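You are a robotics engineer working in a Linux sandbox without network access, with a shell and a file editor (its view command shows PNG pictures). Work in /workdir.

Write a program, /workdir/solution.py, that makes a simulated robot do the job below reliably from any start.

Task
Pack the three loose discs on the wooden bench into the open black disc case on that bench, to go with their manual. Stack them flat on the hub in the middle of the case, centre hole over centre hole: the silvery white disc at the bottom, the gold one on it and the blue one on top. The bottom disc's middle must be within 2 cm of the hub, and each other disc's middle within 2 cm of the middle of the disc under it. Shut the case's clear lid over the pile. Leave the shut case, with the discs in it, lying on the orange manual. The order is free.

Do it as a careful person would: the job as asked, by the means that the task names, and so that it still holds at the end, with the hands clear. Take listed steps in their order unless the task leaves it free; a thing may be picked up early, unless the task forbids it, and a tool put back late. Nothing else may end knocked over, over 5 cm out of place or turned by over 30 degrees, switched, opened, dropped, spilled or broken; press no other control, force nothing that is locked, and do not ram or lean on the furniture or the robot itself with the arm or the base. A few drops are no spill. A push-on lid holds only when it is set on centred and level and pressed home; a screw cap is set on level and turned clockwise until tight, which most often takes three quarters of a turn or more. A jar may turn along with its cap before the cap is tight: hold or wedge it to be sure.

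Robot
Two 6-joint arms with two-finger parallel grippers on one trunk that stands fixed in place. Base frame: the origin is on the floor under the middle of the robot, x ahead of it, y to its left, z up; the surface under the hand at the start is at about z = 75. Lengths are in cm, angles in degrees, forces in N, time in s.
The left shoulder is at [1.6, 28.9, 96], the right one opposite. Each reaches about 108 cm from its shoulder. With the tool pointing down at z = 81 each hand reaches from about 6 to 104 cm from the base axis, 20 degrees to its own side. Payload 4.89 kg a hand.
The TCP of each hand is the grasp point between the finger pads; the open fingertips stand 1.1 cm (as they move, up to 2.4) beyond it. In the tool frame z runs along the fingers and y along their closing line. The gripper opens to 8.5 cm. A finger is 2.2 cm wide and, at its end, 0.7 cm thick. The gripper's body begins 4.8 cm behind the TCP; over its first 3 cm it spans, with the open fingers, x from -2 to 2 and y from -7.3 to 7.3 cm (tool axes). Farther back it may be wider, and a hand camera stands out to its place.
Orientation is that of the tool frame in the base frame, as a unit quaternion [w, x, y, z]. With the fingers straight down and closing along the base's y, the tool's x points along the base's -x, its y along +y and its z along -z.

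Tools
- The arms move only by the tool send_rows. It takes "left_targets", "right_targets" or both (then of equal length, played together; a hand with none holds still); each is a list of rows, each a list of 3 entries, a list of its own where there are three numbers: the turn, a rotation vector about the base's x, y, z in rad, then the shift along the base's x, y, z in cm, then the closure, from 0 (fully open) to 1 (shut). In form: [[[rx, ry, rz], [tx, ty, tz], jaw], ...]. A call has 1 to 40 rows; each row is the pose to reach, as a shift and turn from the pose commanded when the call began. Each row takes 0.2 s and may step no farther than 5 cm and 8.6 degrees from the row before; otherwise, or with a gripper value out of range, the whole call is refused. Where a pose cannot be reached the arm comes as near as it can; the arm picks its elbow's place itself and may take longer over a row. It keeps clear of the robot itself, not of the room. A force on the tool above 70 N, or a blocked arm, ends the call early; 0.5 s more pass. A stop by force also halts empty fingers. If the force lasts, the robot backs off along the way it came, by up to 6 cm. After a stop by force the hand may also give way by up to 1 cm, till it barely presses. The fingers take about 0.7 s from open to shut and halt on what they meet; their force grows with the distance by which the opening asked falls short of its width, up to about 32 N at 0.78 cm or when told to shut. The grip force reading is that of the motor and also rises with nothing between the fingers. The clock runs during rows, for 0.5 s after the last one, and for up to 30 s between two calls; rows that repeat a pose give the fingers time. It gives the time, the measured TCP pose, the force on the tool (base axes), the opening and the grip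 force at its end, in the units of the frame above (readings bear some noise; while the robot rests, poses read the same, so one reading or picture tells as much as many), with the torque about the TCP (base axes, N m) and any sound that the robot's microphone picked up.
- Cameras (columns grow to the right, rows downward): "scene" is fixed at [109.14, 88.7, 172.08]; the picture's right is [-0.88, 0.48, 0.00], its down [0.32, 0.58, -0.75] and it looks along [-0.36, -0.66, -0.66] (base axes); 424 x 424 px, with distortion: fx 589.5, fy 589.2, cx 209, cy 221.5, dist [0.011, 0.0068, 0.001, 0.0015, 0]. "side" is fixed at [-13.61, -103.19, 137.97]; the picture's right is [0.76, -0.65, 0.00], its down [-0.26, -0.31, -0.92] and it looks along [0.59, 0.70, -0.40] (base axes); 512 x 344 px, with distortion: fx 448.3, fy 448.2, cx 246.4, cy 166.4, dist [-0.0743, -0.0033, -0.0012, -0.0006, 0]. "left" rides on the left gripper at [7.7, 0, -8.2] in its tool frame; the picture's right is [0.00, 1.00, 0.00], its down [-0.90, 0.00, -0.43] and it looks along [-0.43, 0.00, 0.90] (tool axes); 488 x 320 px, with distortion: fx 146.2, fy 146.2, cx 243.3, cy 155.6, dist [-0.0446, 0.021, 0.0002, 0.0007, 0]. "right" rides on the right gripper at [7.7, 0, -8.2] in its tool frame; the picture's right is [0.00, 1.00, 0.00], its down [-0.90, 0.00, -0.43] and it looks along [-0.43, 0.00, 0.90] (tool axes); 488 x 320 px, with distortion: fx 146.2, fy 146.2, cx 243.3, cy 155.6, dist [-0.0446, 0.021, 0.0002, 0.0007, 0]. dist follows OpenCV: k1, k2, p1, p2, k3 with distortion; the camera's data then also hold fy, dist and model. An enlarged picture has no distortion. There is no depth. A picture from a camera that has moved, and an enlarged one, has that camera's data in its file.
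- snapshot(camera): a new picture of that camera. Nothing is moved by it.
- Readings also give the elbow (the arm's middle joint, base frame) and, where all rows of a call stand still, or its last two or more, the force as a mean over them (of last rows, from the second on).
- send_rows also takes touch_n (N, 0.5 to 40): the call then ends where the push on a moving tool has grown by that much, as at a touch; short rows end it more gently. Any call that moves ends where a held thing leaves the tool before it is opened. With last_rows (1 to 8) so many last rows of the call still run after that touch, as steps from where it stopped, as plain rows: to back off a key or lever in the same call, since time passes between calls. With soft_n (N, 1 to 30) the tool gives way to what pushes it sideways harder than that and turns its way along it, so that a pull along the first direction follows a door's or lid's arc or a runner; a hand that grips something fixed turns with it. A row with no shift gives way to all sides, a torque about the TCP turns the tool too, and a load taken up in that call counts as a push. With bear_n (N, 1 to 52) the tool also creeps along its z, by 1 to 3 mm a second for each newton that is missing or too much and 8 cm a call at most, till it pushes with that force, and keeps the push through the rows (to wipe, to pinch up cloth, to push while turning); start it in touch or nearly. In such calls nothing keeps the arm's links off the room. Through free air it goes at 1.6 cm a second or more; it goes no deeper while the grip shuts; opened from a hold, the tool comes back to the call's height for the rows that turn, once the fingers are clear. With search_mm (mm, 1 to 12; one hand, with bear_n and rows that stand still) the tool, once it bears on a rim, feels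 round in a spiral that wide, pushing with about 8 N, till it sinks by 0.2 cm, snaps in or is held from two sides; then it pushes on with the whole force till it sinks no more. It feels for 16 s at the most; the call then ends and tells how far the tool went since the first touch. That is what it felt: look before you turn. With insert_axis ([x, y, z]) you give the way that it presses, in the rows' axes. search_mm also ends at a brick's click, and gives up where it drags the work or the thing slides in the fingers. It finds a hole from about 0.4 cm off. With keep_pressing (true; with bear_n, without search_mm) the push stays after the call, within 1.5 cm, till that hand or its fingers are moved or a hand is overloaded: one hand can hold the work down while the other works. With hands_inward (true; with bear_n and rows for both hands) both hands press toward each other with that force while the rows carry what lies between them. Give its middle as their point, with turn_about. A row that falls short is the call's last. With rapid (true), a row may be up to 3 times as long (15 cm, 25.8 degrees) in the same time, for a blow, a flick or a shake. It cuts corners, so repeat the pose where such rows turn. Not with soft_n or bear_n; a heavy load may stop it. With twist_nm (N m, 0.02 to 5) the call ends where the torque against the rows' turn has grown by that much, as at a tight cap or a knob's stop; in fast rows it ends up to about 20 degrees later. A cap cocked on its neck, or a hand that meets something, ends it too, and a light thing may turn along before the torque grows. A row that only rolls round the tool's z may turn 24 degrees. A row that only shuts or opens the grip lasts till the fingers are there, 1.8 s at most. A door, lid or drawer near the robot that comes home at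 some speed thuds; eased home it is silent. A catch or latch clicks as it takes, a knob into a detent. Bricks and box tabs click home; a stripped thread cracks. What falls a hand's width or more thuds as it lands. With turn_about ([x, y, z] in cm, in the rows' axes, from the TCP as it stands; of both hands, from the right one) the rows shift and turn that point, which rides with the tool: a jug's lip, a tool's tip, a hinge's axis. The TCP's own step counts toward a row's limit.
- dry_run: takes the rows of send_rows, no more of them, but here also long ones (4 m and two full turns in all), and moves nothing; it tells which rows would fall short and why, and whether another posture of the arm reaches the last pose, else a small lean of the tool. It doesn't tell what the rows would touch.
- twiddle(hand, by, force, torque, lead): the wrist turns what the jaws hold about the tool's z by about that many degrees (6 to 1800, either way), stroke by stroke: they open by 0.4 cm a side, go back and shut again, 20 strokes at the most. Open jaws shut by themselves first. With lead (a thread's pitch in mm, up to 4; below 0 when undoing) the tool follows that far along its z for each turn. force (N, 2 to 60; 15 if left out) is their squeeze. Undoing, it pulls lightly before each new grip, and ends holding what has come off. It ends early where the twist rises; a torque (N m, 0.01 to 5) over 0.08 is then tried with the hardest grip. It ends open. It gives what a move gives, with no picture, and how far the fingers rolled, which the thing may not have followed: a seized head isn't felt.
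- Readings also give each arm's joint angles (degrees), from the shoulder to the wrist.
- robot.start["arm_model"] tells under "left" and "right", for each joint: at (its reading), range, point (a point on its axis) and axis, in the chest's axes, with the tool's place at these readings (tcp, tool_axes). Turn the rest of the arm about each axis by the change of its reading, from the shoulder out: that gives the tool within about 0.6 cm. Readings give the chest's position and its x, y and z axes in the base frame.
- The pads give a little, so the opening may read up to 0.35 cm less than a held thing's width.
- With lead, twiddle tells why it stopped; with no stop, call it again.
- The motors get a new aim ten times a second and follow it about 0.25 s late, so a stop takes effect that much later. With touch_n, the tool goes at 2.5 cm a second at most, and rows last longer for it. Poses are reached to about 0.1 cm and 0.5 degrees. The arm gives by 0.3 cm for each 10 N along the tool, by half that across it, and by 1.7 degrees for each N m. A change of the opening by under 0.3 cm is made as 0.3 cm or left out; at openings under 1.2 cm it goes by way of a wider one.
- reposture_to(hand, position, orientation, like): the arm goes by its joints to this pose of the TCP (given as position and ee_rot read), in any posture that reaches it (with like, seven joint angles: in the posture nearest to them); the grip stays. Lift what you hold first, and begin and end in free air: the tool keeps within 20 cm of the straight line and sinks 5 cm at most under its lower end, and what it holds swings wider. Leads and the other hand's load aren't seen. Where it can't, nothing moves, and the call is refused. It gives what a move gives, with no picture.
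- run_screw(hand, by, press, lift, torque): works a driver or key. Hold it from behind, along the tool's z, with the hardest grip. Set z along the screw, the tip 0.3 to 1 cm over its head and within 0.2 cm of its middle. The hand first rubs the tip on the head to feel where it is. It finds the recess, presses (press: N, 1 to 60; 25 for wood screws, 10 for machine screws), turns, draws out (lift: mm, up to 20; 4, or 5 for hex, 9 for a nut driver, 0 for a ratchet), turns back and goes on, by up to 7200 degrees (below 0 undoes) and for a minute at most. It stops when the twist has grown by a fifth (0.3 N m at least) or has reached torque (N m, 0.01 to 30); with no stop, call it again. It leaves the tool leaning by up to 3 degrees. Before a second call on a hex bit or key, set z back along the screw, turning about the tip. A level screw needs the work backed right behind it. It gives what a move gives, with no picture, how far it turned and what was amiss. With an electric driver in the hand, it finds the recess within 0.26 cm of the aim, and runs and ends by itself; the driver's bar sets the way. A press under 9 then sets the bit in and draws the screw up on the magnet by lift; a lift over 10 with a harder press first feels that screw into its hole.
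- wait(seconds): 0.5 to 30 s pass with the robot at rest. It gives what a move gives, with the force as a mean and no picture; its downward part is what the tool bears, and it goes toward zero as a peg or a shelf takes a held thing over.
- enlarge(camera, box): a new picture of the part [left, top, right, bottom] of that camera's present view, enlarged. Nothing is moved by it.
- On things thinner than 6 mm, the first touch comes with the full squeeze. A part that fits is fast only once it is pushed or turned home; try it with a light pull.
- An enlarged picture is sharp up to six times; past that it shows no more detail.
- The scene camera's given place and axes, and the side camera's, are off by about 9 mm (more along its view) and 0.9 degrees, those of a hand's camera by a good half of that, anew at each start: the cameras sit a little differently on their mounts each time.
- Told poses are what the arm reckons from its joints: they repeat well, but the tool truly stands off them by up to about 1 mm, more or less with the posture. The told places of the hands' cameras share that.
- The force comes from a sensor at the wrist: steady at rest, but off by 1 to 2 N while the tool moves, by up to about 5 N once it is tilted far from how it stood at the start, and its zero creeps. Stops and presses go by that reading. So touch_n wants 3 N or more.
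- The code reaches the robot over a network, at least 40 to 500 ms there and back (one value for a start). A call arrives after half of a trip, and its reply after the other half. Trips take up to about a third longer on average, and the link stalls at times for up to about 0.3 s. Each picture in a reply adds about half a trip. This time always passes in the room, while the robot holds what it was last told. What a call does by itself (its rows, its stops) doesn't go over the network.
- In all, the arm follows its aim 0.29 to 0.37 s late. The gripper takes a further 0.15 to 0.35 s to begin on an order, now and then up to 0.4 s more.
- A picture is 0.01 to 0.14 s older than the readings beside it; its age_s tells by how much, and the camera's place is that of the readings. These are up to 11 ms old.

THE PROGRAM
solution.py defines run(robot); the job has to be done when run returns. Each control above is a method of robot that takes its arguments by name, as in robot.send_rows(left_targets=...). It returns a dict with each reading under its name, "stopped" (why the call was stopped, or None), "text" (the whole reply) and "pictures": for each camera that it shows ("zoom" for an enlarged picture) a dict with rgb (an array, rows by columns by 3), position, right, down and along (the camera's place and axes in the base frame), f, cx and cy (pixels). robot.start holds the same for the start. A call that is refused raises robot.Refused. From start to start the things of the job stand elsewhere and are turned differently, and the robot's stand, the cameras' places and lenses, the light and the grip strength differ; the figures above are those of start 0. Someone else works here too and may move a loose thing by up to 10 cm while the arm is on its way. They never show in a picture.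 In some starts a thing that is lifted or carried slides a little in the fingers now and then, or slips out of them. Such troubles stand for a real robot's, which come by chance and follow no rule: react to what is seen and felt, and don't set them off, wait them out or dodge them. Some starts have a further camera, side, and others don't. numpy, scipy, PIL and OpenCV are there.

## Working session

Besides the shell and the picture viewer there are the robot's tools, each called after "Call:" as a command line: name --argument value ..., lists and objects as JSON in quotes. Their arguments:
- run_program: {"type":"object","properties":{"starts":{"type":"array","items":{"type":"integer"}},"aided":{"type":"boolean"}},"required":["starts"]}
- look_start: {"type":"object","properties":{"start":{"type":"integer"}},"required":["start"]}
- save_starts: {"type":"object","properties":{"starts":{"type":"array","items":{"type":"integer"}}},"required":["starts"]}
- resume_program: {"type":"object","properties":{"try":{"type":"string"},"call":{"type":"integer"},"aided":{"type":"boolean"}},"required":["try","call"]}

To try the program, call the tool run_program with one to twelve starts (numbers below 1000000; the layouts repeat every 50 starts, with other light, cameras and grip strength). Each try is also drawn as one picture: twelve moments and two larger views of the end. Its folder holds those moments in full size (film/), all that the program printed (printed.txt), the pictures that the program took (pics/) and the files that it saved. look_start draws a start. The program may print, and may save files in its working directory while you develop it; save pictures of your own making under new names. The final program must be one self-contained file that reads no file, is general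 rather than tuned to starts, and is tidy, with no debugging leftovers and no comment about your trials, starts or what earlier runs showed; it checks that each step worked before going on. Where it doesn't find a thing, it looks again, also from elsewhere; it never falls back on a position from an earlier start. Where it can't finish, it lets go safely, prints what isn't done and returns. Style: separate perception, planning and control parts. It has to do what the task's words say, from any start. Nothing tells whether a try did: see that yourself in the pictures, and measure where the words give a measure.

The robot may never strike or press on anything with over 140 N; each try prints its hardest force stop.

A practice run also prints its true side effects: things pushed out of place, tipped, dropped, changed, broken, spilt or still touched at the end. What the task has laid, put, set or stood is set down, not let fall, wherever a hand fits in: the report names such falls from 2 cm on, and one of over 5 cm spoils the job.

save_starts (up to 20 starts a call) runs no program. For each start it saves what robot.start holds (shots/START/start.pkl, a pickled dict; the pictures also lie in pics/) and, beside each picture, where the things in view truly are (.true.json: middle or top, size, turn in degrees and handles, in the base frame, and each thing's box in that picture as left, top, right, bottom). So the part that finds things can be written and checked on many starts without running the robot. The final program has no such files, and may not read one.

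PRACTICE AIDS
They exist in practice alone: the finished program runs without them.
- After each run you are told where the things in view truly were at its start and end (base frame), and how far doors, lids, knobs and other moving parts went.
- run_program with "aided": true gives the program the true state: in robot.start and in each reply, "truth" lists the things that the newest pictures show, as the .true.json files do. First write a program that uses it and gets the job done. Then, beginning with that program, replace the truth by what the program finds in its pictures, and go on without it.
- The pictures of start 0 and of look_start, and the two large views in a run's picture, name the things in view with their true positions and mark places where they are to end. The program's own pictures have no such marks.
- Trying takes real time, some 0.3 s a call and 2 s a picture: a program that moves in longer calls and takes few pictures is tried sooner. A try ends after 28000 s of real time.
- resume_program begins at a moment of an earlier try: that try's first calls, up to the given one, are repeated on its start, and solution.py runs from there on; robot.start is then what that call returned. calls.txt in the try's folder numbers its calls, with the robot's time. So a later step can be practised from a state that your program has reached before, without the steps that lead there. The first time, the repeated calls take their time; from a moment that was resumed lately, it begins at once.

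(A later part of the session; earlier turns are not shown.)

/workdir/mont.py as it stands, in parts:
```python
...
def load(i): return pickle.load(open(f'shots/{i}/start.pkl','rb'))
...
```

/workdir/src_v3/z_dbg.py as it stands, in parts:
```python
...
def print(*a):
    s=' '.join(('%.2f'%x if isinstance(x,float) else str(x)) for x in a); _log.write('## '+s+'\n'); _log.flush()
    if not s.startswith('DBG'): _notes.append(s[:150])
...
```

Call:
run_program --starts '[45,46,47,48,49]'

```text
start 45: the program ran to its end; ended at 431 s after 215 calls; force stops 0; side effects: none; picture: runs/026_start45/film.png
truly, at the start (base frame, cm): blank silver disc middle [57.3, 9.0, 75.1], turned -96.0 degrees; silver disc case top [63.4, -7.2, 75.4], turned 139.0 degrees; blank gold disc middle [57.4, 27.8, 75.1], turned -96.0 degrees; library disc middle [58.5, 54.5, 75.1], turned 134.0 degrees; silver disc case lid middle [68.7, -12.7, 82.6], turned to 100.0 degrees (shut 0.0, open 120.0); silver disc case middle [63.7, -7.5, 75.4], turned 134.0 degrees; manual middle [55.7, -40.0, 75.8], turned -90.0 degrees; tape stop key middle [81.3, 24.3, 80.2], slid to -0.0 (shut 0.0, open 0.4); tape volume knob middle [78.5, 23.3, 77.9], turned to 135.0 degrees (shut 0.0, open 270.0); tape play key middle [81.3, 28.5, 80.2], slid to -0.0 (shut 0.0, open 0.4); tape rewind key middle [81.3, 32.7, 80.2], slid to -0.0 (shut 0.0, open 0.4); low c piano key middle [83.8, 13.4, 78.0], turned to -0.0 degrees (shut 0.0, open 4.0); low d piano key middle [83.2, 11.1, 78.0], turned to -0.0 degrees (shut 0.0, open 4.0); tape player lid middle [88.8, 28.5, 80.1], turned to -0.0 degrees (shut 0.0, open 90.0); main fader middle [81.7, 42.8, 80.2], slid to 0.0 (shut 0.0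, open 6.0); low e piano key middle [83.8, 8.7, 78.0], turned to -0.0 degrees (shut 0.0, open 4.0)
truly, at the end (base frame, cm): blank silver disc middle [55.0, -40.0, 77.1], turned -96.0 degrees; silver disc case top [55.0, -40.0, 77.0], turned -175.0 degrees; blank gold disc middle [55.0, -40.0, 77.2], turned -94.0 degrees; library disc middle [55.0, -40.0, 77.3], turned 135.0 degrees; silver disc case lid middle [54.7, -40.0, 77.5], turned to -0.0 degrees (shut 0.0, open 120.0); silver disc case middle [55.5, -40.0, 77.0], turned -180.0 degrees; manual middle [55.7, -40.0, 75.8], turned -90.0 degrees; front contact spring middle [83.9, -33.5, 77.3], slid to -0.0 (shut 0.0, open 0.4); rechargeable battery middle [81.0, -27.5, 75.7], turned -85.0 degrees; battery charger middle [84.7, -36.0, 76.4], turned -90.0 degrees; trinket dish middle [85.0, -47.0, 76.2], turned -90.0 degrees; rear contact spring middle [86.6, -33.5, 77.3], slid to -0.0 (shut 0.0, open 0.4); tape volume knob middle [78.5, 23.3, 77.9], turned to 135.0 degrees (shut 0.0, open 270.0); rechargeable battery middle [85.0, -27.5, 75.7], turned -97.0 degrees; metronome arm middle [94.0, -47.5, 88.5], turned to 0.0 degrees (shut 0.0, open 35.0); tape stop key middle [81.3, 24.3, 80.2], slid to -0.0 (shut 0.0, open 0.4)
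truly, parts that move: silver disc case lid turns from 0 (shut) to 120 (open) degrees: 100 at the start, -0 to 100.3 on the way, -0 at the end; tape stop key slides from 0 (shut) to 4 (open) mm: -0 at the start, -0 to -0 on the way, -0 at the end; tape volume knob turns from 0 (shut) to 270 (open) degrees: 135 at the start, 135 to 135 on the way, 135 at the end; tape play key slides from 0 (shut) to 4 (open) mm: -0 at the start, -0 to -0 on the way, -0 at the end; tape rewind key slides from 0 (shut) to 4 (open) mm: -0 at the start, -0 to -0 on the way, -0 at the end; low c piano key turns from 0 (shut) to 4 (open) degrees: -0 at the start, -0 to -0 on the way, -0 at the end; low d piano key turns from 0 (shut) to 4 (open) degrees: -0 at the start, -0 to -0 on the way, -0 at the end; tape player lid turns from 0 (shut) to 90 (open) degrees: -0 at the start, -0 to -0 on the way, -0 at the end
The discs are in the shut case, which lies on the manual.

start 46: the program ran to its end; ended at 538 s after 257 calls; force stops 0; side effects: none; picture: runs/026_start46/film.png
truly, at the start (base frame, cm): blank silver disc middle [72.5, 5.2, 75.1], turned -23.0 degrees; silver disc case top [76.8, -19.9, 75.4], turned 17.0 degrees; blank gold disc middle [70.9, 21.5, 75.1], turned -153.0 degrees; library disc middle [79.9, 44.0, 75.1], turned 108.0 degrees; silver disc case lid middle [69.3, -21.6, 82.6], turned to 100.0 degrees (shut 0.0, open 120.0); silver disc case middle [76.3, -20.0, 75.4], turned 12.0 degrees; manual middle [65.7, -45.0, 75.8], turned -90.0 degrees
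truly, at the end (base frame, cm): blank silver disc middle [64.9, -45.0, 77.1], turned -21.0 degrees; silver disc case top [65.0, -45.0, 77.0], turned -175.0 degrees; blank gold disc middle [65.0, -45.1, 77.2], turned -152.0 degrees; library disc middle [65.1, -45.1, 77.3], turned 109.0 degrees; silver disc case lid middle [64.7, -45.0, 77.5], turned to -0.0 degrees (shut 0.0, open 120.0); silver disc case middle [65.5, -45.0, 77.0], turned 180.0 degrees; manual middle [65.7, -45.0, 75.8], turned -90.0 degrees; front contact spring middle [93.9, -38.5, 77.3], slid to -0.0 (shut 0.0, open 0.4); rechargeable battery middle [91.0, -32.5, 75.7], turned -85.0 degrees; battery charger middle [94.7, -41.0, 76.4], turned -90.0 degrees; tape volume knob middle [88.5, 18.3, 77.9], turned to 135.0 degrees (shut 0.0, open 270.0); trinket dish middle [95.0, -52.0, 76.2], turned -90.0 degrees; rear contact spring middle [96.6, -38.5, 77.3], slid to -0.0 (shut 0.0, open 0.4); rechargeable battery middle [95.0, -32.5, 75.7], turned -97.0 degrees; tape stop key middle [91.3, 19.3, 80.2], slid to -0.0 (shut 0.0, open 0.4); metronome arm middle [104.0, -52.5, 88.5], turned to 0.0 degrees (shut 0.0, open 35.0)
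truly, parts that move: silver disc case lid turns from 0 (shut) to 120 (open) degrees: 100 at the start, -0 to 100.6 on the way, -0 at the end; tape play key slides from 0 (shut) to 4 (open) mm: -0 at the start, -0 to -0 on the way, -0 at the end; tape rewind key slides from 0 (shut) to 4 (open) mm: -0 at the start, -0 to -0 on the way, -0 at the end; tape stop key slides from 0 (shut) to 4 (open) mm: -0 at the start, -0 to -0 on the way, -0 at the end; main fader slides from 0 (shut) to 60 (open) mm: 0 at the start, 0 to 0 on the way, 0 at the end; tape player lid turns from 0 (shut) to 90 (open) degrees: -0 at the start, -0 to -0 on the way, -0 at the end; tape fader slides from 0 (shut) to 60 (open) mm: 0 at the start, 0 to 0 on the way, 0 at the end; low c piano key turns from 0 (shut) to 4 (open) degrees: -0 at the start, -0 to -0 on the way, -0 at the end
Setback: the case seems to have moved
The discs are in the shut case, which lies on the manual.

start 47: the program ran to its end; ended at 461 s after 237 calls; force stops 0; side effects: none; picture: runs/026_start47/film.png
truly, at the start (base frame, cm): blank silver disc middle [63.1, 0.8, 75.1], turned 166.0 degrees; silver disc case top [73.9, -20.1, 75.4], turned 106.0 degrees; blank gold disc middle [71.0, 21.3, 75.1], turned 177.0 degrees; library disc middle [65.9, 45.6, 75.1], turned -43.0 degrees; silver disc case lid middle [75.3, -27.7, 82.6], turned to 100.0 degrees (shut 0.0, open 120.0); silver disc case middle [74.0, -20.6, 75.4], turned 101.0 degrees; manual middle [60.7, -45.0, 75.8], turned -90.0 degrees; tape volume knob middle [83.5, 18.3, 77.9], turned to 135.0 degrees (shut 0.0, open 270.0); tape stop key middle [86.3, 19.3, 80.2], slid to -0.0 (shut 0.0, open 0.4); tape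 play key middle [86.3, 23.5, 80.2], slid to -0.0 (shut 0.0, open 0.4); tape rewind key middle [86.3, 27.7, 80.2], slid to -0.0 (shut 0.0, open 0.4); low d piano key middle [88.2, 6.1, 78.0], turned to -0.0 degrees (shut 0.0, open 4.0); low c piano key middle [88.8, 8.4, 78.0], turned to -0.0 degrees (shut 0.0, open 4.0); low e piano key middle [88.8, 3.7, 78.0], turned to -0.0 degrees (shut 0.0, open 4.0); low f piano key middle [88.8, 1.8, 78.0], turned to -0.0 degrees (shut 0.0, open 4.0); low g piano key middle [88.2, -0.5, 78.0], turned to -0.0 degrees (shut 0.0, open 4.0)
truly, at the end (base frame, cm): blank silver disc middle [59.9, -45.0, 77.1], turned 169.0 degrees; silver disc case top [59.9, -45.0, 77.0], turned -176.0 degrees; blank gold disc middle [60.0, -45.0, 77.2], turned -180.0 degrees; library disc middle [60.1, -45.0, 77.3], turned -42.0 degrees; silver disc case lid middle [59.7, -45.0, 77.5], turned to -0.0 degrees (shut 0.0, open 120.0); silver disc case middle [60.4, -45.0, 77.0], turned 179.0 degrees; manual middle [60.7, -45.0, 75.8], turned -90.0 degrees; rechargeable battery middle [86.0, -32.5, 75.7], turned -85.0 degrees; battery charger middle [89.7, -41.0, 76.4], turned -90.0 degrees; tape volume knob middle [83.5, 18.3, 77.9], turned to 135.0 degrees (shut 0.0, open 270.0); trinket dish middle [90.0, -52.0, 76.2], turned -90.0 degrees; rear contact spring middle [91.6, -38.5, 77.3], slid to -0.0 (shut 0.0, open 0.4); rechargeable battery middle [90.0, -32.5, 75.7], turned -97.0 degrees; tape stop key middle [86.3, 19.3, 80.2], slid to -0.0 (shut 0.0, open 0.4); metronome arm middle [99.0, -52.5, 88.5], turned to 0.0 degrees (shut 0.0, open 35.0); tape play key middle [86.3, 23.5, 80.2], slid to -0.0 (shut 0.0, open 0.4)
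truly, parts that move: silver disc case lid turns from 0 (shut) to 120 (open) degrees: 100 at the start, -0 to 100 on the way, -0 at the end; tape volume knob turns from 0 (shut) to 270 (open) degrees: 135 at the start, 135 to 135 on the way, 135 at the end; tape stop key slides from 0 (shut) to 4 (open) mm: -0 at the start, -0 to -0 on the way, -0 at the end; tape play key slides from 0 (shut) to 4 (open) mm: -0 at the start, -0 to -0 on the way, -0 at the end; tape rewind key slides from 0 (shut) to 4 (open) mm: -0 at the start, -0 to -0 on the way, -0 at the end; low d piano key turns from 0 (shut) to 4 (open) degrees: -0 at the start, -0 to -0 on the way, -0 at the end; low c piano key turns from 0 (shut) to 4 (open) degrees: -0 at the start, -0 to -0 on the way, -0 at the end; low e piano key turns from 0 (shut) to 4 (open) degrees: -0 at the start, -0 to -0 on the way, -0 at the end
Setback: the case seems to have moved
The discs are in the shut case, which lies on the manual.

start 48: the program ran to its end; ended at 463 s after 236 calls; force stops 0; side effects: none; picture: runs/026_start48/film.png
truly, at the start (base frame, cm): blank silver disc middle [68.5, 3.2, 75.1], turned -16.0 degrees; silver disc case top [74.6, -12.8, 75.4], turned 3.0 degrees; blank gold disc middle [75.1, 21.5, 75.1], turned 163.0 degrees; library disc middle [75.7, 47.0, 75.1], turned 158.0 degrees; silver disc case lid middle [66.9, -12.6, 82.6], turned to 100.0 degrees (shut 0.0, open 120.0); silver disc case middle [74.1, -12.8, 75.4], turned -2.0 degrees; manual middle [65.7, -45.0, 75.8], turned -90.0 degrees; tape volume knob middle [88.5, 18.3, 77.9], turned to 135.0 degrees (shut 0.0, open 270.0); tape play key middle [91.3, 23.5, 80.2], slid to -0.0 (shut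 0.0, open 0.4); tape stop key middle [91.3, 19.3, 80.2], slid to -0.0 (shut 0.0, open 0.4); tape rewind key middle [91.3, 27.7, 80.2], slid to -0.0 (shut 0.0, open 0.4); rechargeable battery middle [91.0, -32.5, 75.7], turned -85.0 degrees; main fader middle [91.7, 37.8, 80.2], slid to 0.0 (shut 0.0, open 6.0); top c piano key middle [94.2, -22.3, 78.0], turned to -0.0 degrees (shut 0.0, open 4.0); high b piano key middle [93.8, -20.2, 78.0], turned to -0.0 degrees (shut 0.0, open 4.0)
truly, at the end (base frame, cm): blank silver disc middle [65.2, -45.1, 77.1], turned -4.0 degrees; silver disc case top [65.2, -45.1, 77.0], turned -174.0 degrees; blank gold disc middle [65.2, -45.1, 77.2], turned 162.0 degrees; library disc middle [65.3, -45.0, 77.3], turned 156.0 degrees; silver disc case lid middle [64.9, -45.1, 77.5], turned to -0.0 degrees (shut 0.0, open 120.0); silver disc case middle [65.7, -45.1, 77.0], turned -179.0 degrees; manual middle [65.7, -45.0, 75.8], turned -90.0 degrees; rechargeable battery middle [91.0, -32.5, 75.7], turned -85.0 degrees; battery charger middle [94.7, -41.0, 76.4], turned -90.0 degrees; trinket dish middle [95.0, -52.0, 76.2], turned -90.0 degrees; tape volume knob middle [88.5, 18.3, 77.9], turned to 135.0 degrees (shut 0.0, open 270.0); rechargeable battery middle [95.0, -32.5, 75.7], turned -97.0 degrees; tape stop key middle [91.3, 19.3, 80.2], slid to -0.0 (shut 0.0, open 0.4); metronome arm middle [104.0, -52.5, 88.5], turned to 0.0 degrees (shut 0.0, open 35.0); tape play key middle [91.3, 23.5, 80.2], slid to -0.0 (shut 0.0, open 0.4); top c piano key middle [94.2, -22.3, 78.0], turned to -0.0 degrees (shut 0.0, open 4.0)
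truly, parts that move: silver disc case lid turns from 0 (shut) to 120 (open) degrees: 100 at the start, -0 to 100.4 on the way, -0 at the end; tape volume knob turns from 0 (shut) to 270 (open) degrees: 135 at the start, 135 to 135 on the way, 135 at the end; tape play key slides from 0 (shut) to 4 (open) mm: -0 at the start, -0 to -0 on the way, -0 at the end; tape stop key slides from 0 (shut) to 4 (open) mm: -0 at the start, -0 to -0 on the way, -0 at the end; tape rewind key slides from 0 (shut) to 4 (open) mm: -0 at the start, -0 to -0 on the way, -0 at the end; main fader slides from 0 (shut) to 60 (open) mm: 0 at the start, 0 to 0 on the way, 0 at the end; top c piano key turns from 0 (shut) to 4 (open) degrees: -0 at the start, -0 to -0 on the way, -0 at the end; high b piano key turns from 0 (shut) to 4 (open) degrees: -0 at the start, -0 to -0 on the way, -0 at the end
The discs are in the shut case, which lies on the manual.

start 49: the program ran to its end; ended at 433 s after 252 calls; force stops 0; side effects: none; picture: runs/026_start49/film.png
truly, at the start (base frame, cm): blank silver disc middle [75.2, 8.6, 75.1], turned 177.0 degrees; silver disc case top [69.3, -16.6, 75.4], turned -89.0 degrees; blank gold disc middle [68.9, 23.8, 75.1], turned -171.0 degrees; library disc middle [62.4, 45.3, 75.1], turned 70.0 degrees; silver disc case lid middle [69.8, -8.9, 82.6], turned to 100.0 degrees (shut 0.0, open 120.0); silver disc case middle [69.3, -16.1, 75.4], turned -94.0 degrees; manual middle [60.7, -40.0, 75.8], turned -90.0 degrees; tape stop key middle [86.3, 24.3, 80.2], slid to -0.0 (shut 0.0, open 0.4); tape volume knob middle [83.5, 23.3, 77.9], turned to 135.0 degrees (shut 0.0, open 270.0); tape play key middle [86.3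, 28.5, 80.2], slid to -0.0 (shut 0.0, open 0.4); tape rewind key middle [86.3, 32.7, 80.2], slid to -0.0 (shut 0.0, open 0.4); low c piano key middle [88.8, 13.4, 78.0], turned to -0.0 degrees (shut 0.0, open 4.0); low d piano key middle [88.2, 11.1, 78.0], turned to -0.0 degrees (shut 0.0, open 4.0); front contact spring middle [88.9, -33.5, 77.3], slid to -0.0 (shut 0.0, open 0.4); low e piano key middle [88.8, 8.7, 78.0], turned to -0.0 degrees (shut 0.0, open 4.0); rechargeable battery middle [86.0, -27.5, 75.7], turned -85.0 degrees
truly, at the end (base frame, cm): blank silver disc middle [59.8, -40.1, 77.1], turned 172.0 degrees; silver disc case top [59.9, -40.1, 77.0], turned -175.0 degrees; blank gold disc middle [59.9, -40.0, 77.2], turned -172.0 degrees; library disc middle [60.1, -40.1, 77.3], turned 80.0 degrees; silver disc case lid middle [59.6, -40.1, 77.5], turned to -0.0 degrees (shut 0.0, open 120.0); silver disc case middle [60.4, -40.1, 77.0], turned 180.0 degrees; manual middle [60.7, -40.0, 75.8], turned -90.0 degrees; front contact spring middle [88.9, -33.5, 77.3], slid to -0.0 (shut 0.0, open 0.4); rechargeable battery middle [86.0, -27.5, 75.7], turned -85.0 degrees; battery charger middle [89.7, -36.0, 76.4], turned -90.0 degrees; trinket dish middle [90.0, -47.0, 76.2], turned -90.0 degrees; rear contact spring middle [91.6, -33.5, 77.3], slid to -0.0 (shut 0.0, open 0.4); tape volume knob middle [83.5, 23.3, 77.9], turned to 135.0 degrees (shut 0.0, open 270.0); rechargeable battery middle [90.0, -27.5, 75.7], turned -97.0 degrees; metronome arm middle [99.0, -47.5, 88.5], turned to 0.0 degrees (shut 0.0, open 35.0); tape stop key middle [86.3, 24.3, 80.2], slid to -0.0 (shut 0.0, open 0.4)
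truly, parts that move: silver disc case lid turns from 0 (shut) to 120 (open) degrees: 100 at the start, -0 to 100.6 on the way, -0 at the end; tape stop key slides from 0 (shut) to 4 (open) mm: -0 at the start, -0 to -0 on the way, -0 at the end; tape volume knob turns from 0 (shut) to 270 (open) degrees: 135 at the start, 135 to 135 on the way, 135 at the end; tape play key slides from 0 (shut) to 4 (open) mm: -0 at the start, -0 to -0 on the way, -0 at the end; tape rewind key slides from 0 (shut) to 4 (open) mm: -0 at the start, -0 to -0 on the way, -0 at the end; low c piano key turns from 0 (shut) to 4 (open) degrees: -0 at the start, -0 to -0 on the way, -0 at the end; low d piano key turns from 0 (shut) to 4 (open) degrees: -0 at the start, -0 to -0 on the way, -0 at the end; front contact spring slides from 0 (shut) to 4 (open) mm: -0 at the start, -0 to -0 on the way, -0 at the end
The discs are in the shut case, which lies on the manual.
```

View /workdir/runs/025_start43/film.png

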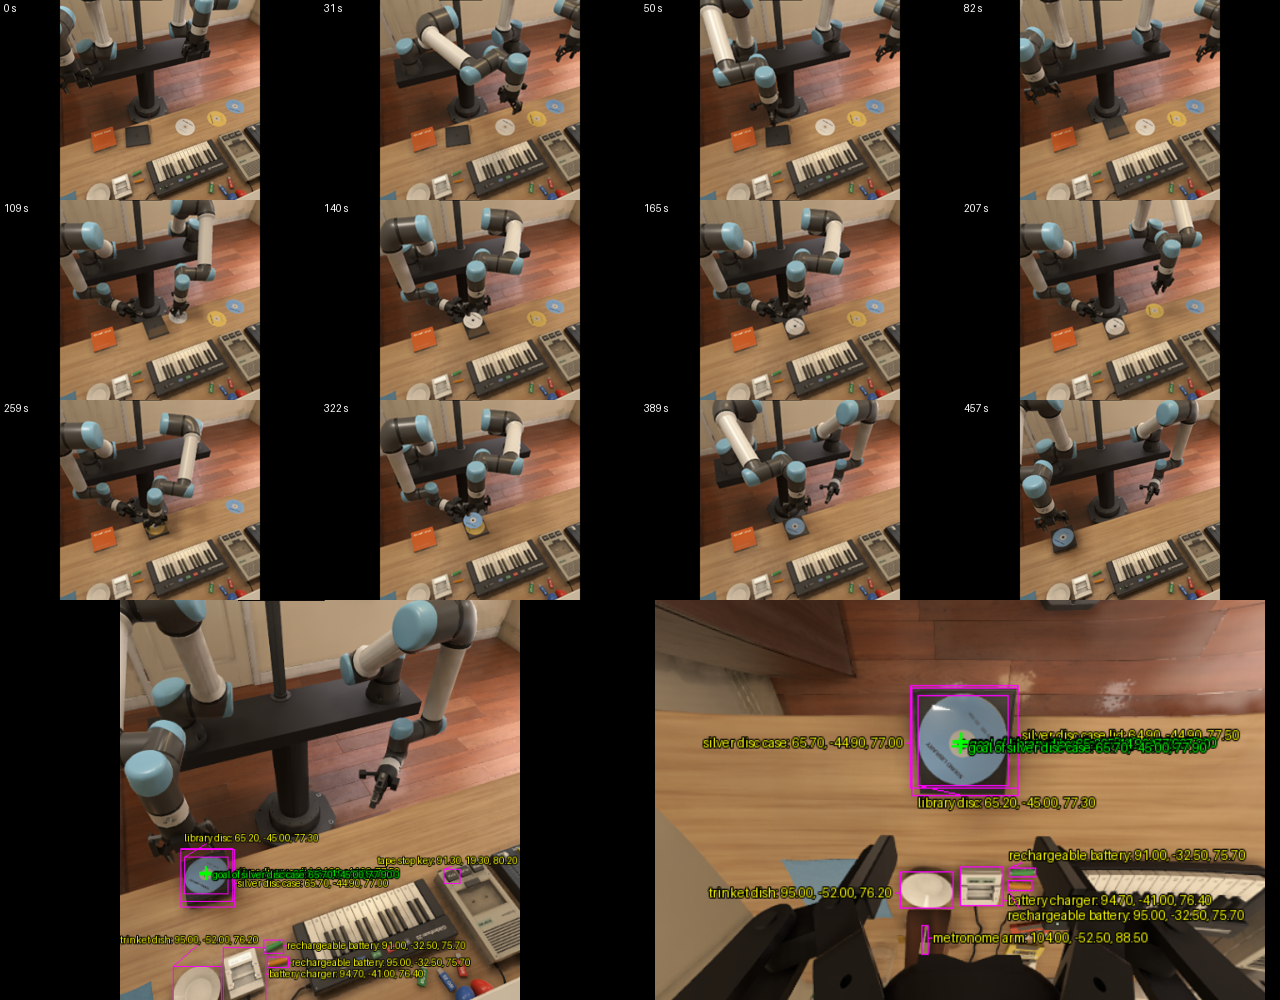

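View /workdir/runs/026_start46/film.png

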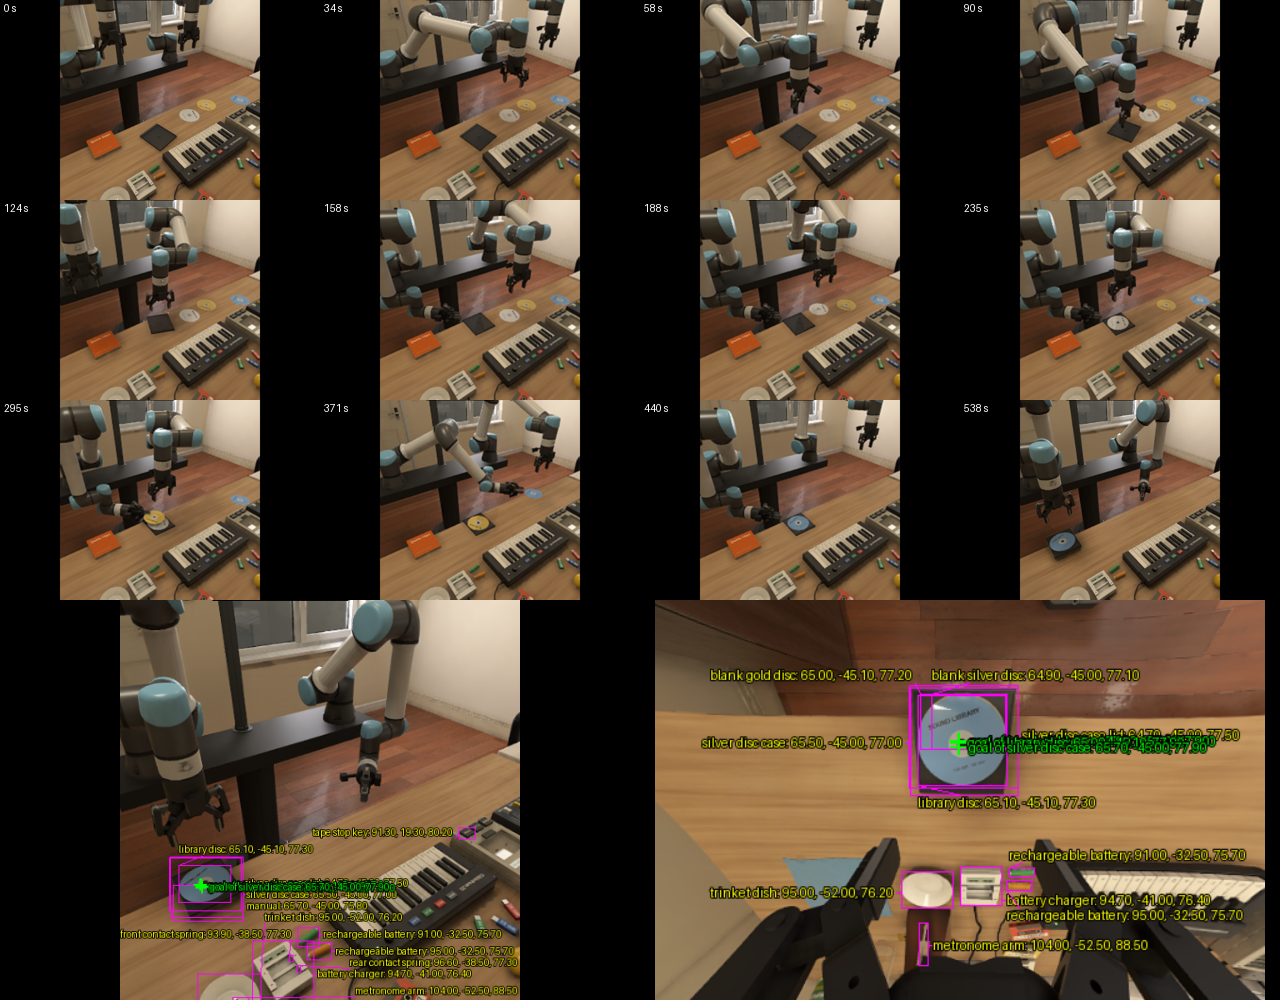

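View /workdir/runs/026_start47/film.png

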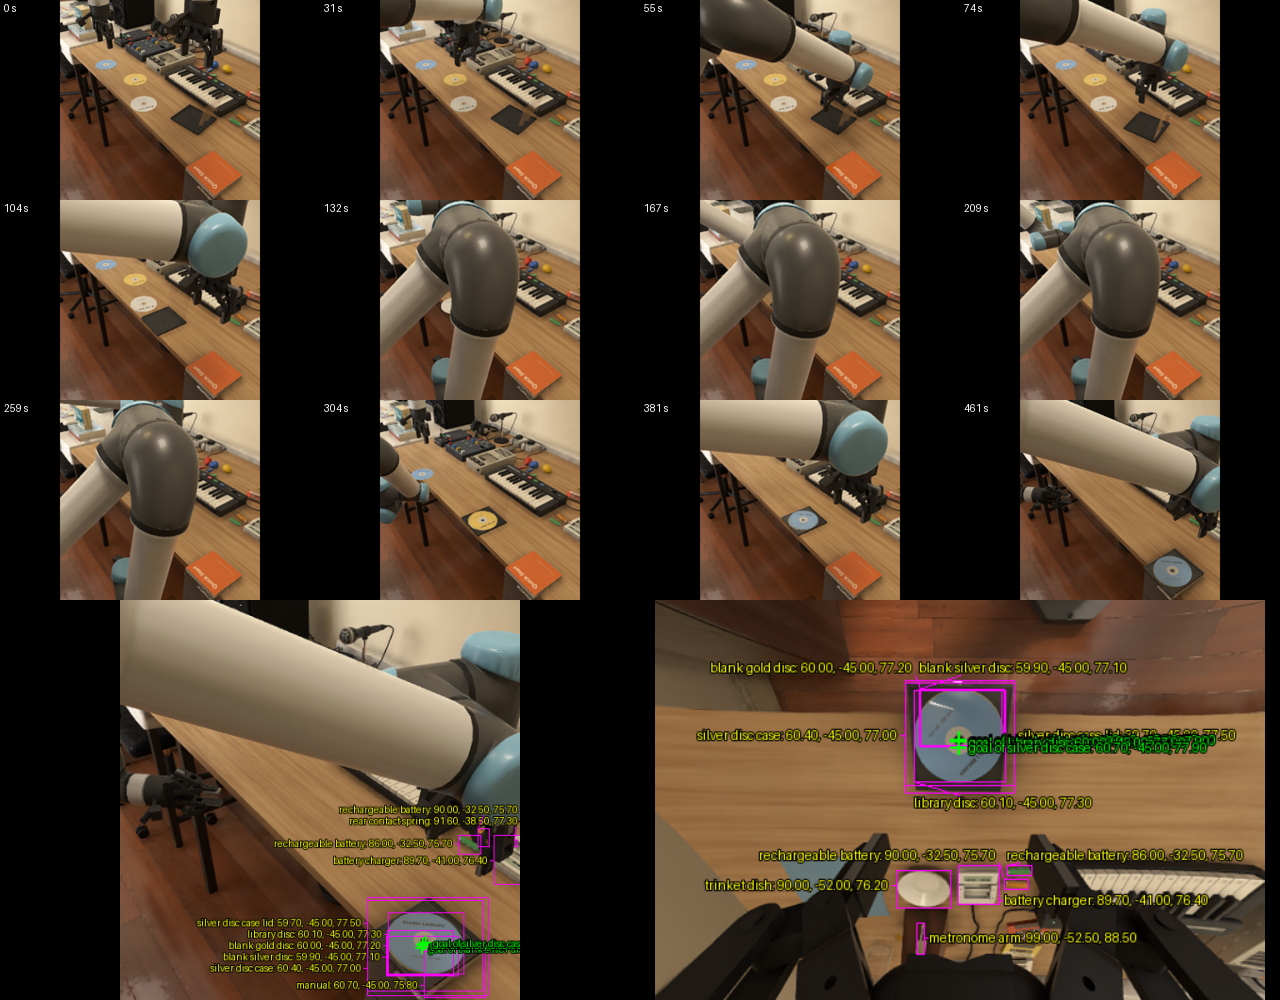

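```bash
cd /workdir && for d in runs/025_start4* runs/026_start4*; do echo "== $d"; cat $d/printed.txt; ls $d | tr '\n' ' '; echo; done; grep -n "seems to have moved" solution.py; md5sum solution.py
```

```text
== runs/025_start40
The discs are in the shut case, which lies on the manual.
calls.txt film film.png pics printed.txt solution.py 
== runs/025_start41
The discs are in the shut case, which lies on the manual.
calls.txt film film.png pics printed.txt solution.py 
== runs/025_start42
The discs are in the shut case, which lies on the manual.
calls.txt film film.png pics printed.txt solution.py 
== runs/025_start43
Setback: the gold disc seems to have moved
The discs are in the shut case, which lies on the manual.
calls.txt film film.png pics printed.txt solution.py 
== runs/025_start44
The discs are in the shut case, which lies on the manual.
calls.txt film film.png pics printed.txt solution.py 
== runs/026_start45
The discs are in the shut case, which lies on the manual.
calls.txt film film.png pics printed.txt solution.py 
== runs/026_start46
Setback: the case seems to have moved
The discs are in the shut case, which lies on the manual.
calls.txt film film.png pics printed.txt solution.py 
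== runs/026_start47
Setback: the case seems to have moved
The discs are in the shut case, which lies on the manual.
calls.txt film film.png pics printed.txt solution.py 
== runs/026_start48
The discs are in the shut case, which lies on the manual.
calls.txt film film.png pics printed.txt solution.py 
== runs/026_start49
The discs are in the shut case, which lies on the manual.
calls.txt film film.png pics printed.txt solution.py 
1111:            raise Setback(f"{what} seems to have moved")
f707bf61ff7744a52a06be198637acc5  solution.py
```

```bash
cd /workdir && sed -n 1085,1200p solution.py; for d in runs/026_start46 runs/026_start47; do echo "== $d"; head -60 $d/calls.txt | cut -c1-170; ls $d/pics | grep png | head -30 | tr '\n' ' '; echo; done
```

```text
            evidence = hinge_evidence(self.case_view, fit.shape, self.case_base())
            if self.case is not None:       # it will hardly have turned round unseen
                evidence += 4.0 * np.cos(np.radians(fit.shape.yaw - self.case.yaw))
            if fit.support > 0.5 and abs(evidence) > 2.0:
                yaw = wrapped(fit.shape.yaw + 180 * (evidence < 0))
                self.case = fit.shape.moved(fit.shape.centre, yaw)
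                return self.case
        raise Setback("it isn't clear how the case lies")

    def review_disc(self, name):
        return self.locate_disc(self.presser([self.loose[name]]), name)

    def review_case(self):
        """Looks at the case from right above it; gives the hand that did."""
        for _ in range(2):
            hand, base = self.presser([self.case]), self.case_base()
            self.locate_case(hand, self.case.centre)
            if base == self.case_base() and hand.reaches(self.case.centre, TRAVEL_Z):
                break
        return hand

    def confirm(self, what, fit, shape):
        """Stops the step if the thing isn't there, unless a new look has just found it unmoved."""
        unmoved = self.doubted is not None and distance(self.doubted, shape.centre) < 0.3
        if not (fit.confirms(shape) or unmoved):
            self.doubted = shape.centre
            raise Setback(f"{what} seems to have moved")

    def check_pile(self):
        """The disc packed last counts as loose again if it doesn't show on the hub."""
        covered = any(self.case.gap(disc.centre) < DISC_RADIUS for disc in self.loose.values())
        if self.packed and not covered:
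            fit = find_discs(self.case_view, self.edge, self.pile_top()).get(self.packed[-1])
            if fit is None or distance(fit.shape.centre, hub_of(self.case)) > 0.6:
                self.loose[self.packed.pop()] = disc_at(hub_of(self.case))

    # Sliding.

    def slide_towards(self, name, thing, goals):
        """Makes one slide: of the thing, or of a disc that is in its way."""
        fixed = [gear_behind(self.edge), self.manual] + [self.case] * (name != "case")
        discs = {other: disc for other, disc in self.loose.items()
                 if self.case.gap(disc.centre) > DISC_RADIUS - 1.5 or other == name}
        slide = next_slide(name, thing, goals, fixed, discs, self.edge)
        if slide is None:
            raise Setback(f"there is no free way for the {name}")
        mover, route = slide
        if mover == "case":
            self.slide_case(route)
        elif mover == name:
            self.slide_disc(name, route)
        else:
            self.slide_aside(mover, route)

    def slide_aside(self, name, route):
        """Clears a disc out of another thing's way, with a look before and after."""
        if distance(self.review_disc(name).centre, route[0].centre) < 0.7:
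            self.slide_disc(name, route)
            self.review_disc(name)

    def press_disc(self, hand, name, xy, yaw, jaw, face):
        """Sets the fingers on the disc, and looks whether it is still under them."""
        hand.fly(xy, TRAVEL_Z, yaw, jaw=jaw)
        face = hand.touch(face, slack=0.3)
        disc = self.loose[name]
        self.confirm(f"the {name} disc", fit_disc(hand.snapshot(), disc, face), disc)

    def slide_disc(self, name, route):
        places = first_part(route, LONGEST_SLIDE)
        hand = self.presser(places)
        yaw = yaw_clear_of_lid(places[::3] + places[-1:], self.case)
        start, end = places[0].centre, places[-1].centre
        stretch = CREEP if distance(start, end) < 5 else 1.0
        grip = start + (start - end) * 0.08
        self.press_disc(hand, name, grip, yaw, NARROW, BENCH_Z + DISC_THICKNESS)
        self.loose[name] = places[-1]
        hand.drag([(grip + stretch * (place.centre - start), yaw) for place in places[1:]], 6.0)

    def confirm_case(self, hand):
        fit = fit_case(hand.snapshot(), self.case, self.case_base(), self.lid_shut)
        self.confirm("the case", fit, self.case)

    def slide_case(self, route, force=6.0):
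        """Presses on both sides of the hub, the camera away from the lid."""
        places = along_route(route, 0.6, 4.0)
        hand = self.presser(places)
        yaw = float(np.clip(wrapped(self.case.yaw - 180), -145, 145))
        hand.fly(hub_of(self.case), TRAVEL_Z, yaw)
        for z in () if self.lid_shut else LID_PAUSES:
            hand.sink(z)
            self.confirm_case(hand)
        astride = not self.on_manual() and self.manual.gap(self.case.outline()[0]).min() < 0
        slack = MANUAL_HEIGHT * astride
        error = hand.touch(self.pile_top() + slack, slack) - self.pile_top()
        if not astride:
            self.confirm_case(hand)
            if abs(error) > 0.7:
                raise Setback("the fingers didn't come down in the case")
        self.case = places[-1]
        hand.drag([(hub_of(place), yaw + place.yaw - places[0].yaw) for place in places[1:]], force)

    def suits_arms(self, case):
        return (self.left.reaches(case.centre + (1, 0), TRAVEL_Z + 3)
                and min(STATION_YS) - 1.5 < case.centre[1] < max(STATION_YS) + 1.5)

    def at_station(self, overhang, slack, turn):
        """True if the case lies at the edge, between the arms, with its hinge at the far side."""
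        front = self.case.point(CASE_HALF[0])
        return (abs(self.edge - front[0] - overhang) < slack
                and abs(wrapped(self.case.yaw - 180)) < turn and self.suits_arms(self.case))

    def slide_to_station(self, overhang):
        goals = case_goals(self.case, self.edge, overhang)
        self.slide_towards("case", self.case, [(goal, 2 * abs(goal.centre[1] - STATION_YS[0]))
                                               for goal in goals if self.suits_arms(goal)])

== runs/026_start46
1 0.2 s snapshot
2 0.8 s snapshot
3 4.1 s send_rows
4 4.5 s snapshot
5 8.0 s send_rows
6 8.4 s snapshot
7 12.1 s send_rows
8 16.0 s send_rows
9 16.3 s snapshot
10 20.3 s send_rows
11 20.7 s snapshot
12 24.7 s send_rows
13 25.0 s snapshot
14 29.5 s send_rows
15 34.2 s send_rows
16 34.5 s snapshot
17 38.5 s send_rows
18 38.9 s snapshot
19 42.8 s send_rows
20 43.2 s snapshot
21 47.9 s send_rows
22 48.3 s snapshot
23 49.0 s enlarge
24 51.4 s send_rows
25 51.8 s snapshot
26 52.4 s enlarge
27 58.5 s send_rows
28 60.3 s send_rows
29 60.7 s snapshot
30 62.7 s send_rows
31 63.0 s snapshot
32 65.0 s send_rows
33 65.3 s snapshot
34 67.7 s send_rows
35 73.6 s send_rows
36 74.0 s snapshot
37 76.5 s send_rows
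38 76.8 s snapshot
39 77.7 s enlarge
40 83.7 s send_rows
41 85.5 s send_rows
42 85.9 s snapshot
43 87.8 s send_rows
44 88.2 s snapshot
45 90.1 s send_rows
46 90.4 s snapshot
47 92.4 s send_rows
48 94.5 s send_rows
49 94.9 s snapshot
50 104.1 s send_rows
51 105.7 s send_rows
52 110.3 s send_rows
53 115.4 s send_rows
54 115.8 s snapshot
55 116.6 s enlarge
56 119.5 s send_rows
57 121.3 s send_rows
58 121.6 s snapshot
59 123.6 s send_rows
60 124.0 s snapshot
000_left.png 000_right.png 000_scene.png 000_side.png 001_left.png 002_right.png 004_left.png 007_right.png 011_left.png 013_left.png 016_left.png 020_right.png 022_right.png 025_right.png 028_right.png 029_zoom.png 031_right.png 032_zoom.png 036_right.png 038_right.png 041_right.png 045_right.png 047_right.png 048_zoom.png 052_right.png 054_right.png 057_right.png 060_right.png 067_left.png 068_zoom.png 
== runs/026_start47
1 0.1 s snapshot
2 0.6 s snapshot
3 3.6 s send_rows
4 3.9 s snapshot
5 6.6 s send_rows
6 6.8 s snapshot
7 10.3 s send_rows
8 14.1 s send_rows
9 14.3 s snapshot
10 18.1 s send_rows
11 18.4 s snapshot
12 22.2 s send_rows
13 22.4 s snapshot
14 26.7 s send_rows
15 30.9 s send_rows
16 31.1 s snapshot
17 35.0 s send_rows
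18 35.2 s snapshot
19 39.0 s send_rows
20 39.3 s snapshot
21 43.9 s send_rows
22 44.1 s snapshot
23 44.6 s enlarge
24 45.0 s snapshot
25 45.5 s enlarge
26 49.4 s send_rows
27 51.1 s send_rows
28 51.4 s snapshot
29 53.2 s send_rows
30 53.5 s snapshot
31 55.1 s send_rows
32 55.3 s snapshot
33 57.1 s send_rows
34 59.0 s send_rows
35 59.2 s snapshot
36 61.6 s send_rows
37 65.3 s send_rows
38 65.6 s snapshot
39 68.0 s send_rows
40 68.2 s snapshot
41 68.8 s enlarge
42 72.7 s send_rows
43 74.4 s send_rows
44 74.6 s snapshot
45 76.5 s send_rows
46 76.7 s snapshot
47 78.5 s send_rows
48 78.7 s snapshot
49 80.6 s send_rows
50 82.6 s send_rows
51 82.8 s snapshot
52 88.2 s send_rows
53 92.8 s send_rows
54 97.7 s send_rows
55 97.9 s snapshot
56 98.6 s enlarge
57 103.6 s send_rows
58 106.5 s send_rows
59 110.0 s reposture_to
60 113.3 s send_rows
000_left.png 000_right.png 000_scene.png 000_side.png 001_left.png 002_right.png 004_left.png 007_right.png 011_left.png 013_left.png 016_left.png 020_right.png 022_right.png 025_right.png 027_right.png 029_zoom.png 030_right.png 031_zoom.png 035_right.png 037_right.png 040_right.png 043_right.png 047_right.png 050_right.png 051_zoom.png 055_right.png 057_right.png 059_right.png 063_right.png 069_left.png 
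```

```bash
cd /workdir && python3 - <<'E'
from PIL import Image, ImageDraw
rows=[('026_start46',['038_right','041_right','045_right','057_right','060_right']),
      ('026_start47',['037_right','040_right','043_right','059_right','063_right'])]
W,H=488,320
im=Image.new('RGB',(W*3,H*4))
for r,(d,ns) in enumerate(rows):
    for k,n in enumerate(ns):
        p=Image.open(f'runs/{d}/pics/{n}.png').convert('RGB')
        ImageDraw.Draw(p).text((4,4),d+' '+n,fill=(255,255,0))
        im.paste(p,((k%3)*W,(2*r+k//3)*H))
im.save('setbacks_026.png')
E
for d in runs/026_start46 runs/026_start47; do echo == $d; for f in $(ls $d/pics/0[2-6]*_right.json); do python3 -c "
import json,sys
j=json.load(open('$f')); print('$f'.split('/')[-1], [round(x,1) for x in j['position']])"; done; done
```

```text
== runs/026_start46
020_right.json [71.6, 10.8, 106.1]
022_right.json [68.3, 6.4, 103.2]
025_right.json [71.6, 1.8, 106.1]
028_right.json [71.5, -19.9, 103.3]
031_right.json [71.5, -19.9, 103.3]
036_right.json [83.0, -15.4, 98.7]
038_right.json [83.0, -15.3, 94.2]
041_right.json [83.0, -15.3, 90.1]
045_right.json [71.5, -19.9, 103.1]
047_right.json [69.5, -14.5, 103.2]
052_right.json [81.0, -9.8, 98.7]
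054_right.json [81.0, -9.8, 94.1]
057_right.json [81.0, -9.8, 90.2]
060_right.json [81.0, -9.8, 84.6]
== runs/026_start47
020_right.json [61.9, 5.7, 106.2]
022_right.json [58.6, 1.2, 103.2]
025_right.json [62.0, -3.4, 106.1]
027_right.json [69.3, -20.8, 103.2]
030_right.json [69.3, -20.8, 103.2]
035_right.json [72.7, -12.4, 98.7]
037_right.json [72.7, -12.5, 94.2]
040_right.json [72.7, -12.5, 90.3]
043_right.json [72.7, -12.5, 84.9]
047_right.json [69.5, -20.5, 103.2]
050_right.json [64.2, -22.5, 103.2]
055_right.json [66.1, -14.6, 98.7]
057_right.json [66.1, -14.7, 94.2]
059_right.json [66.1, -14.7, 90.2]
063_right.json [66.2, -14.7, 84.7]
```

View /workdir/setbacks_026.png

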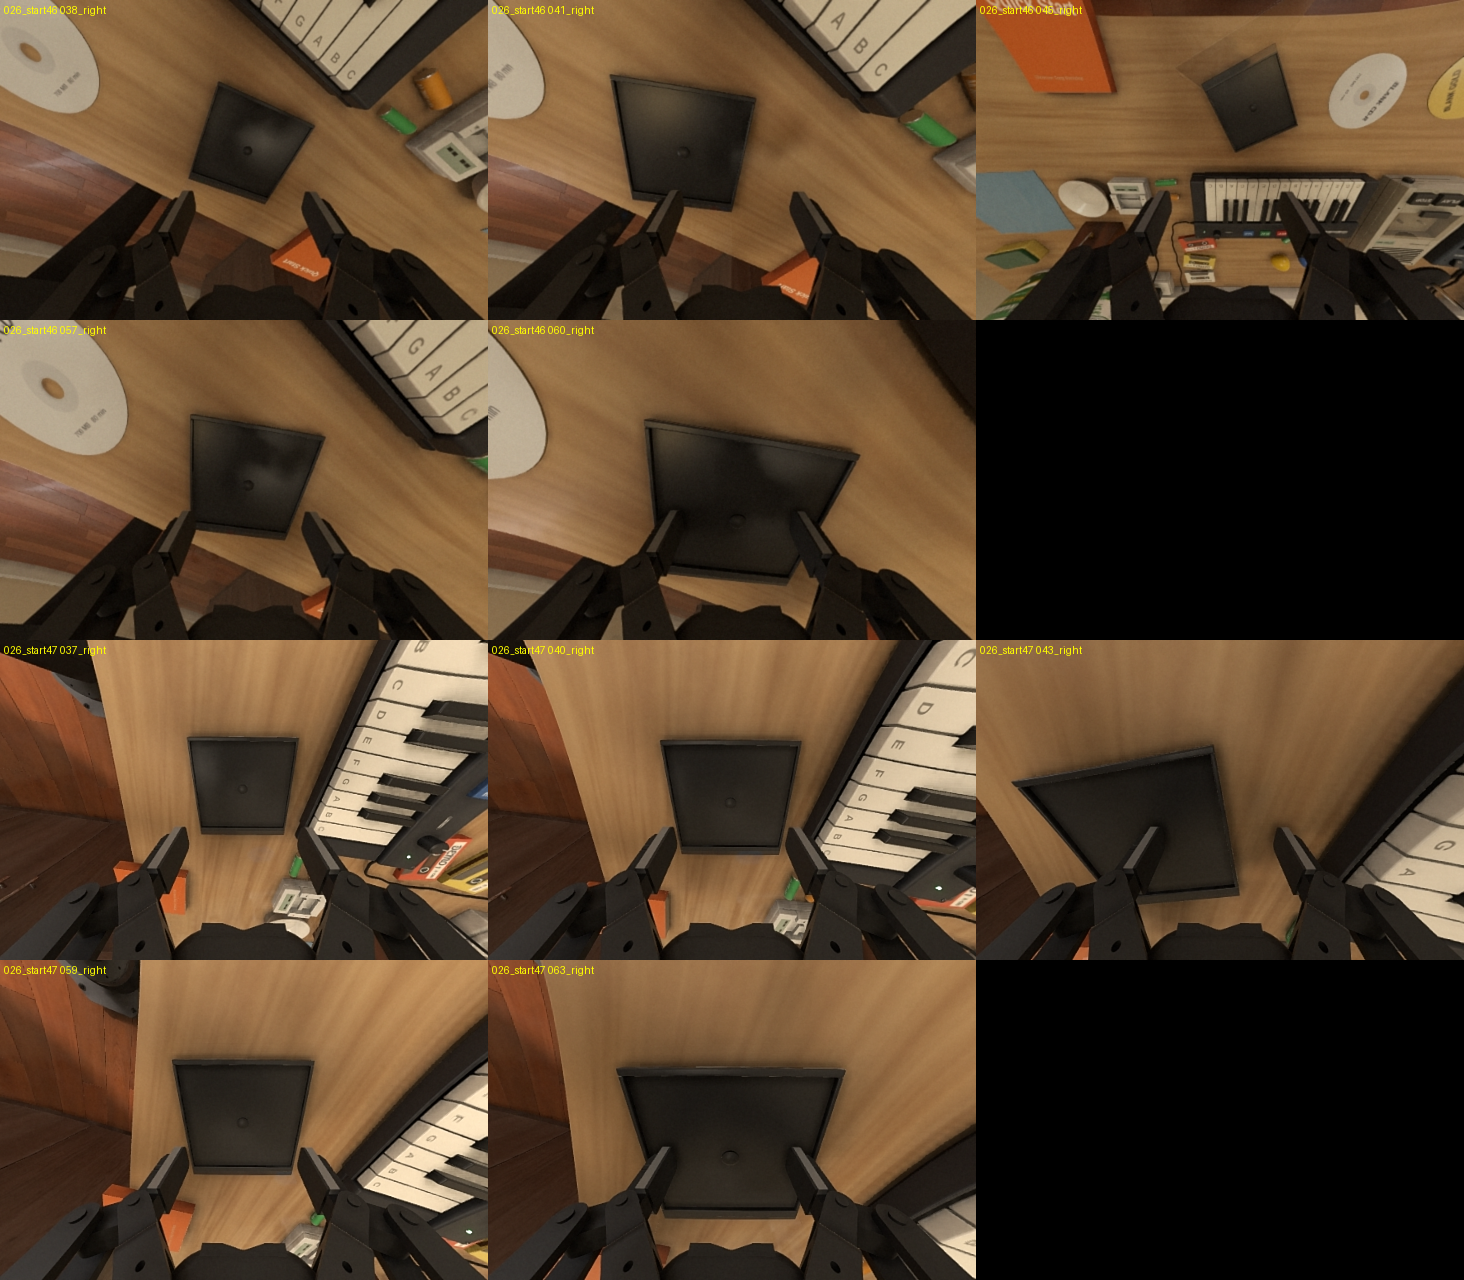

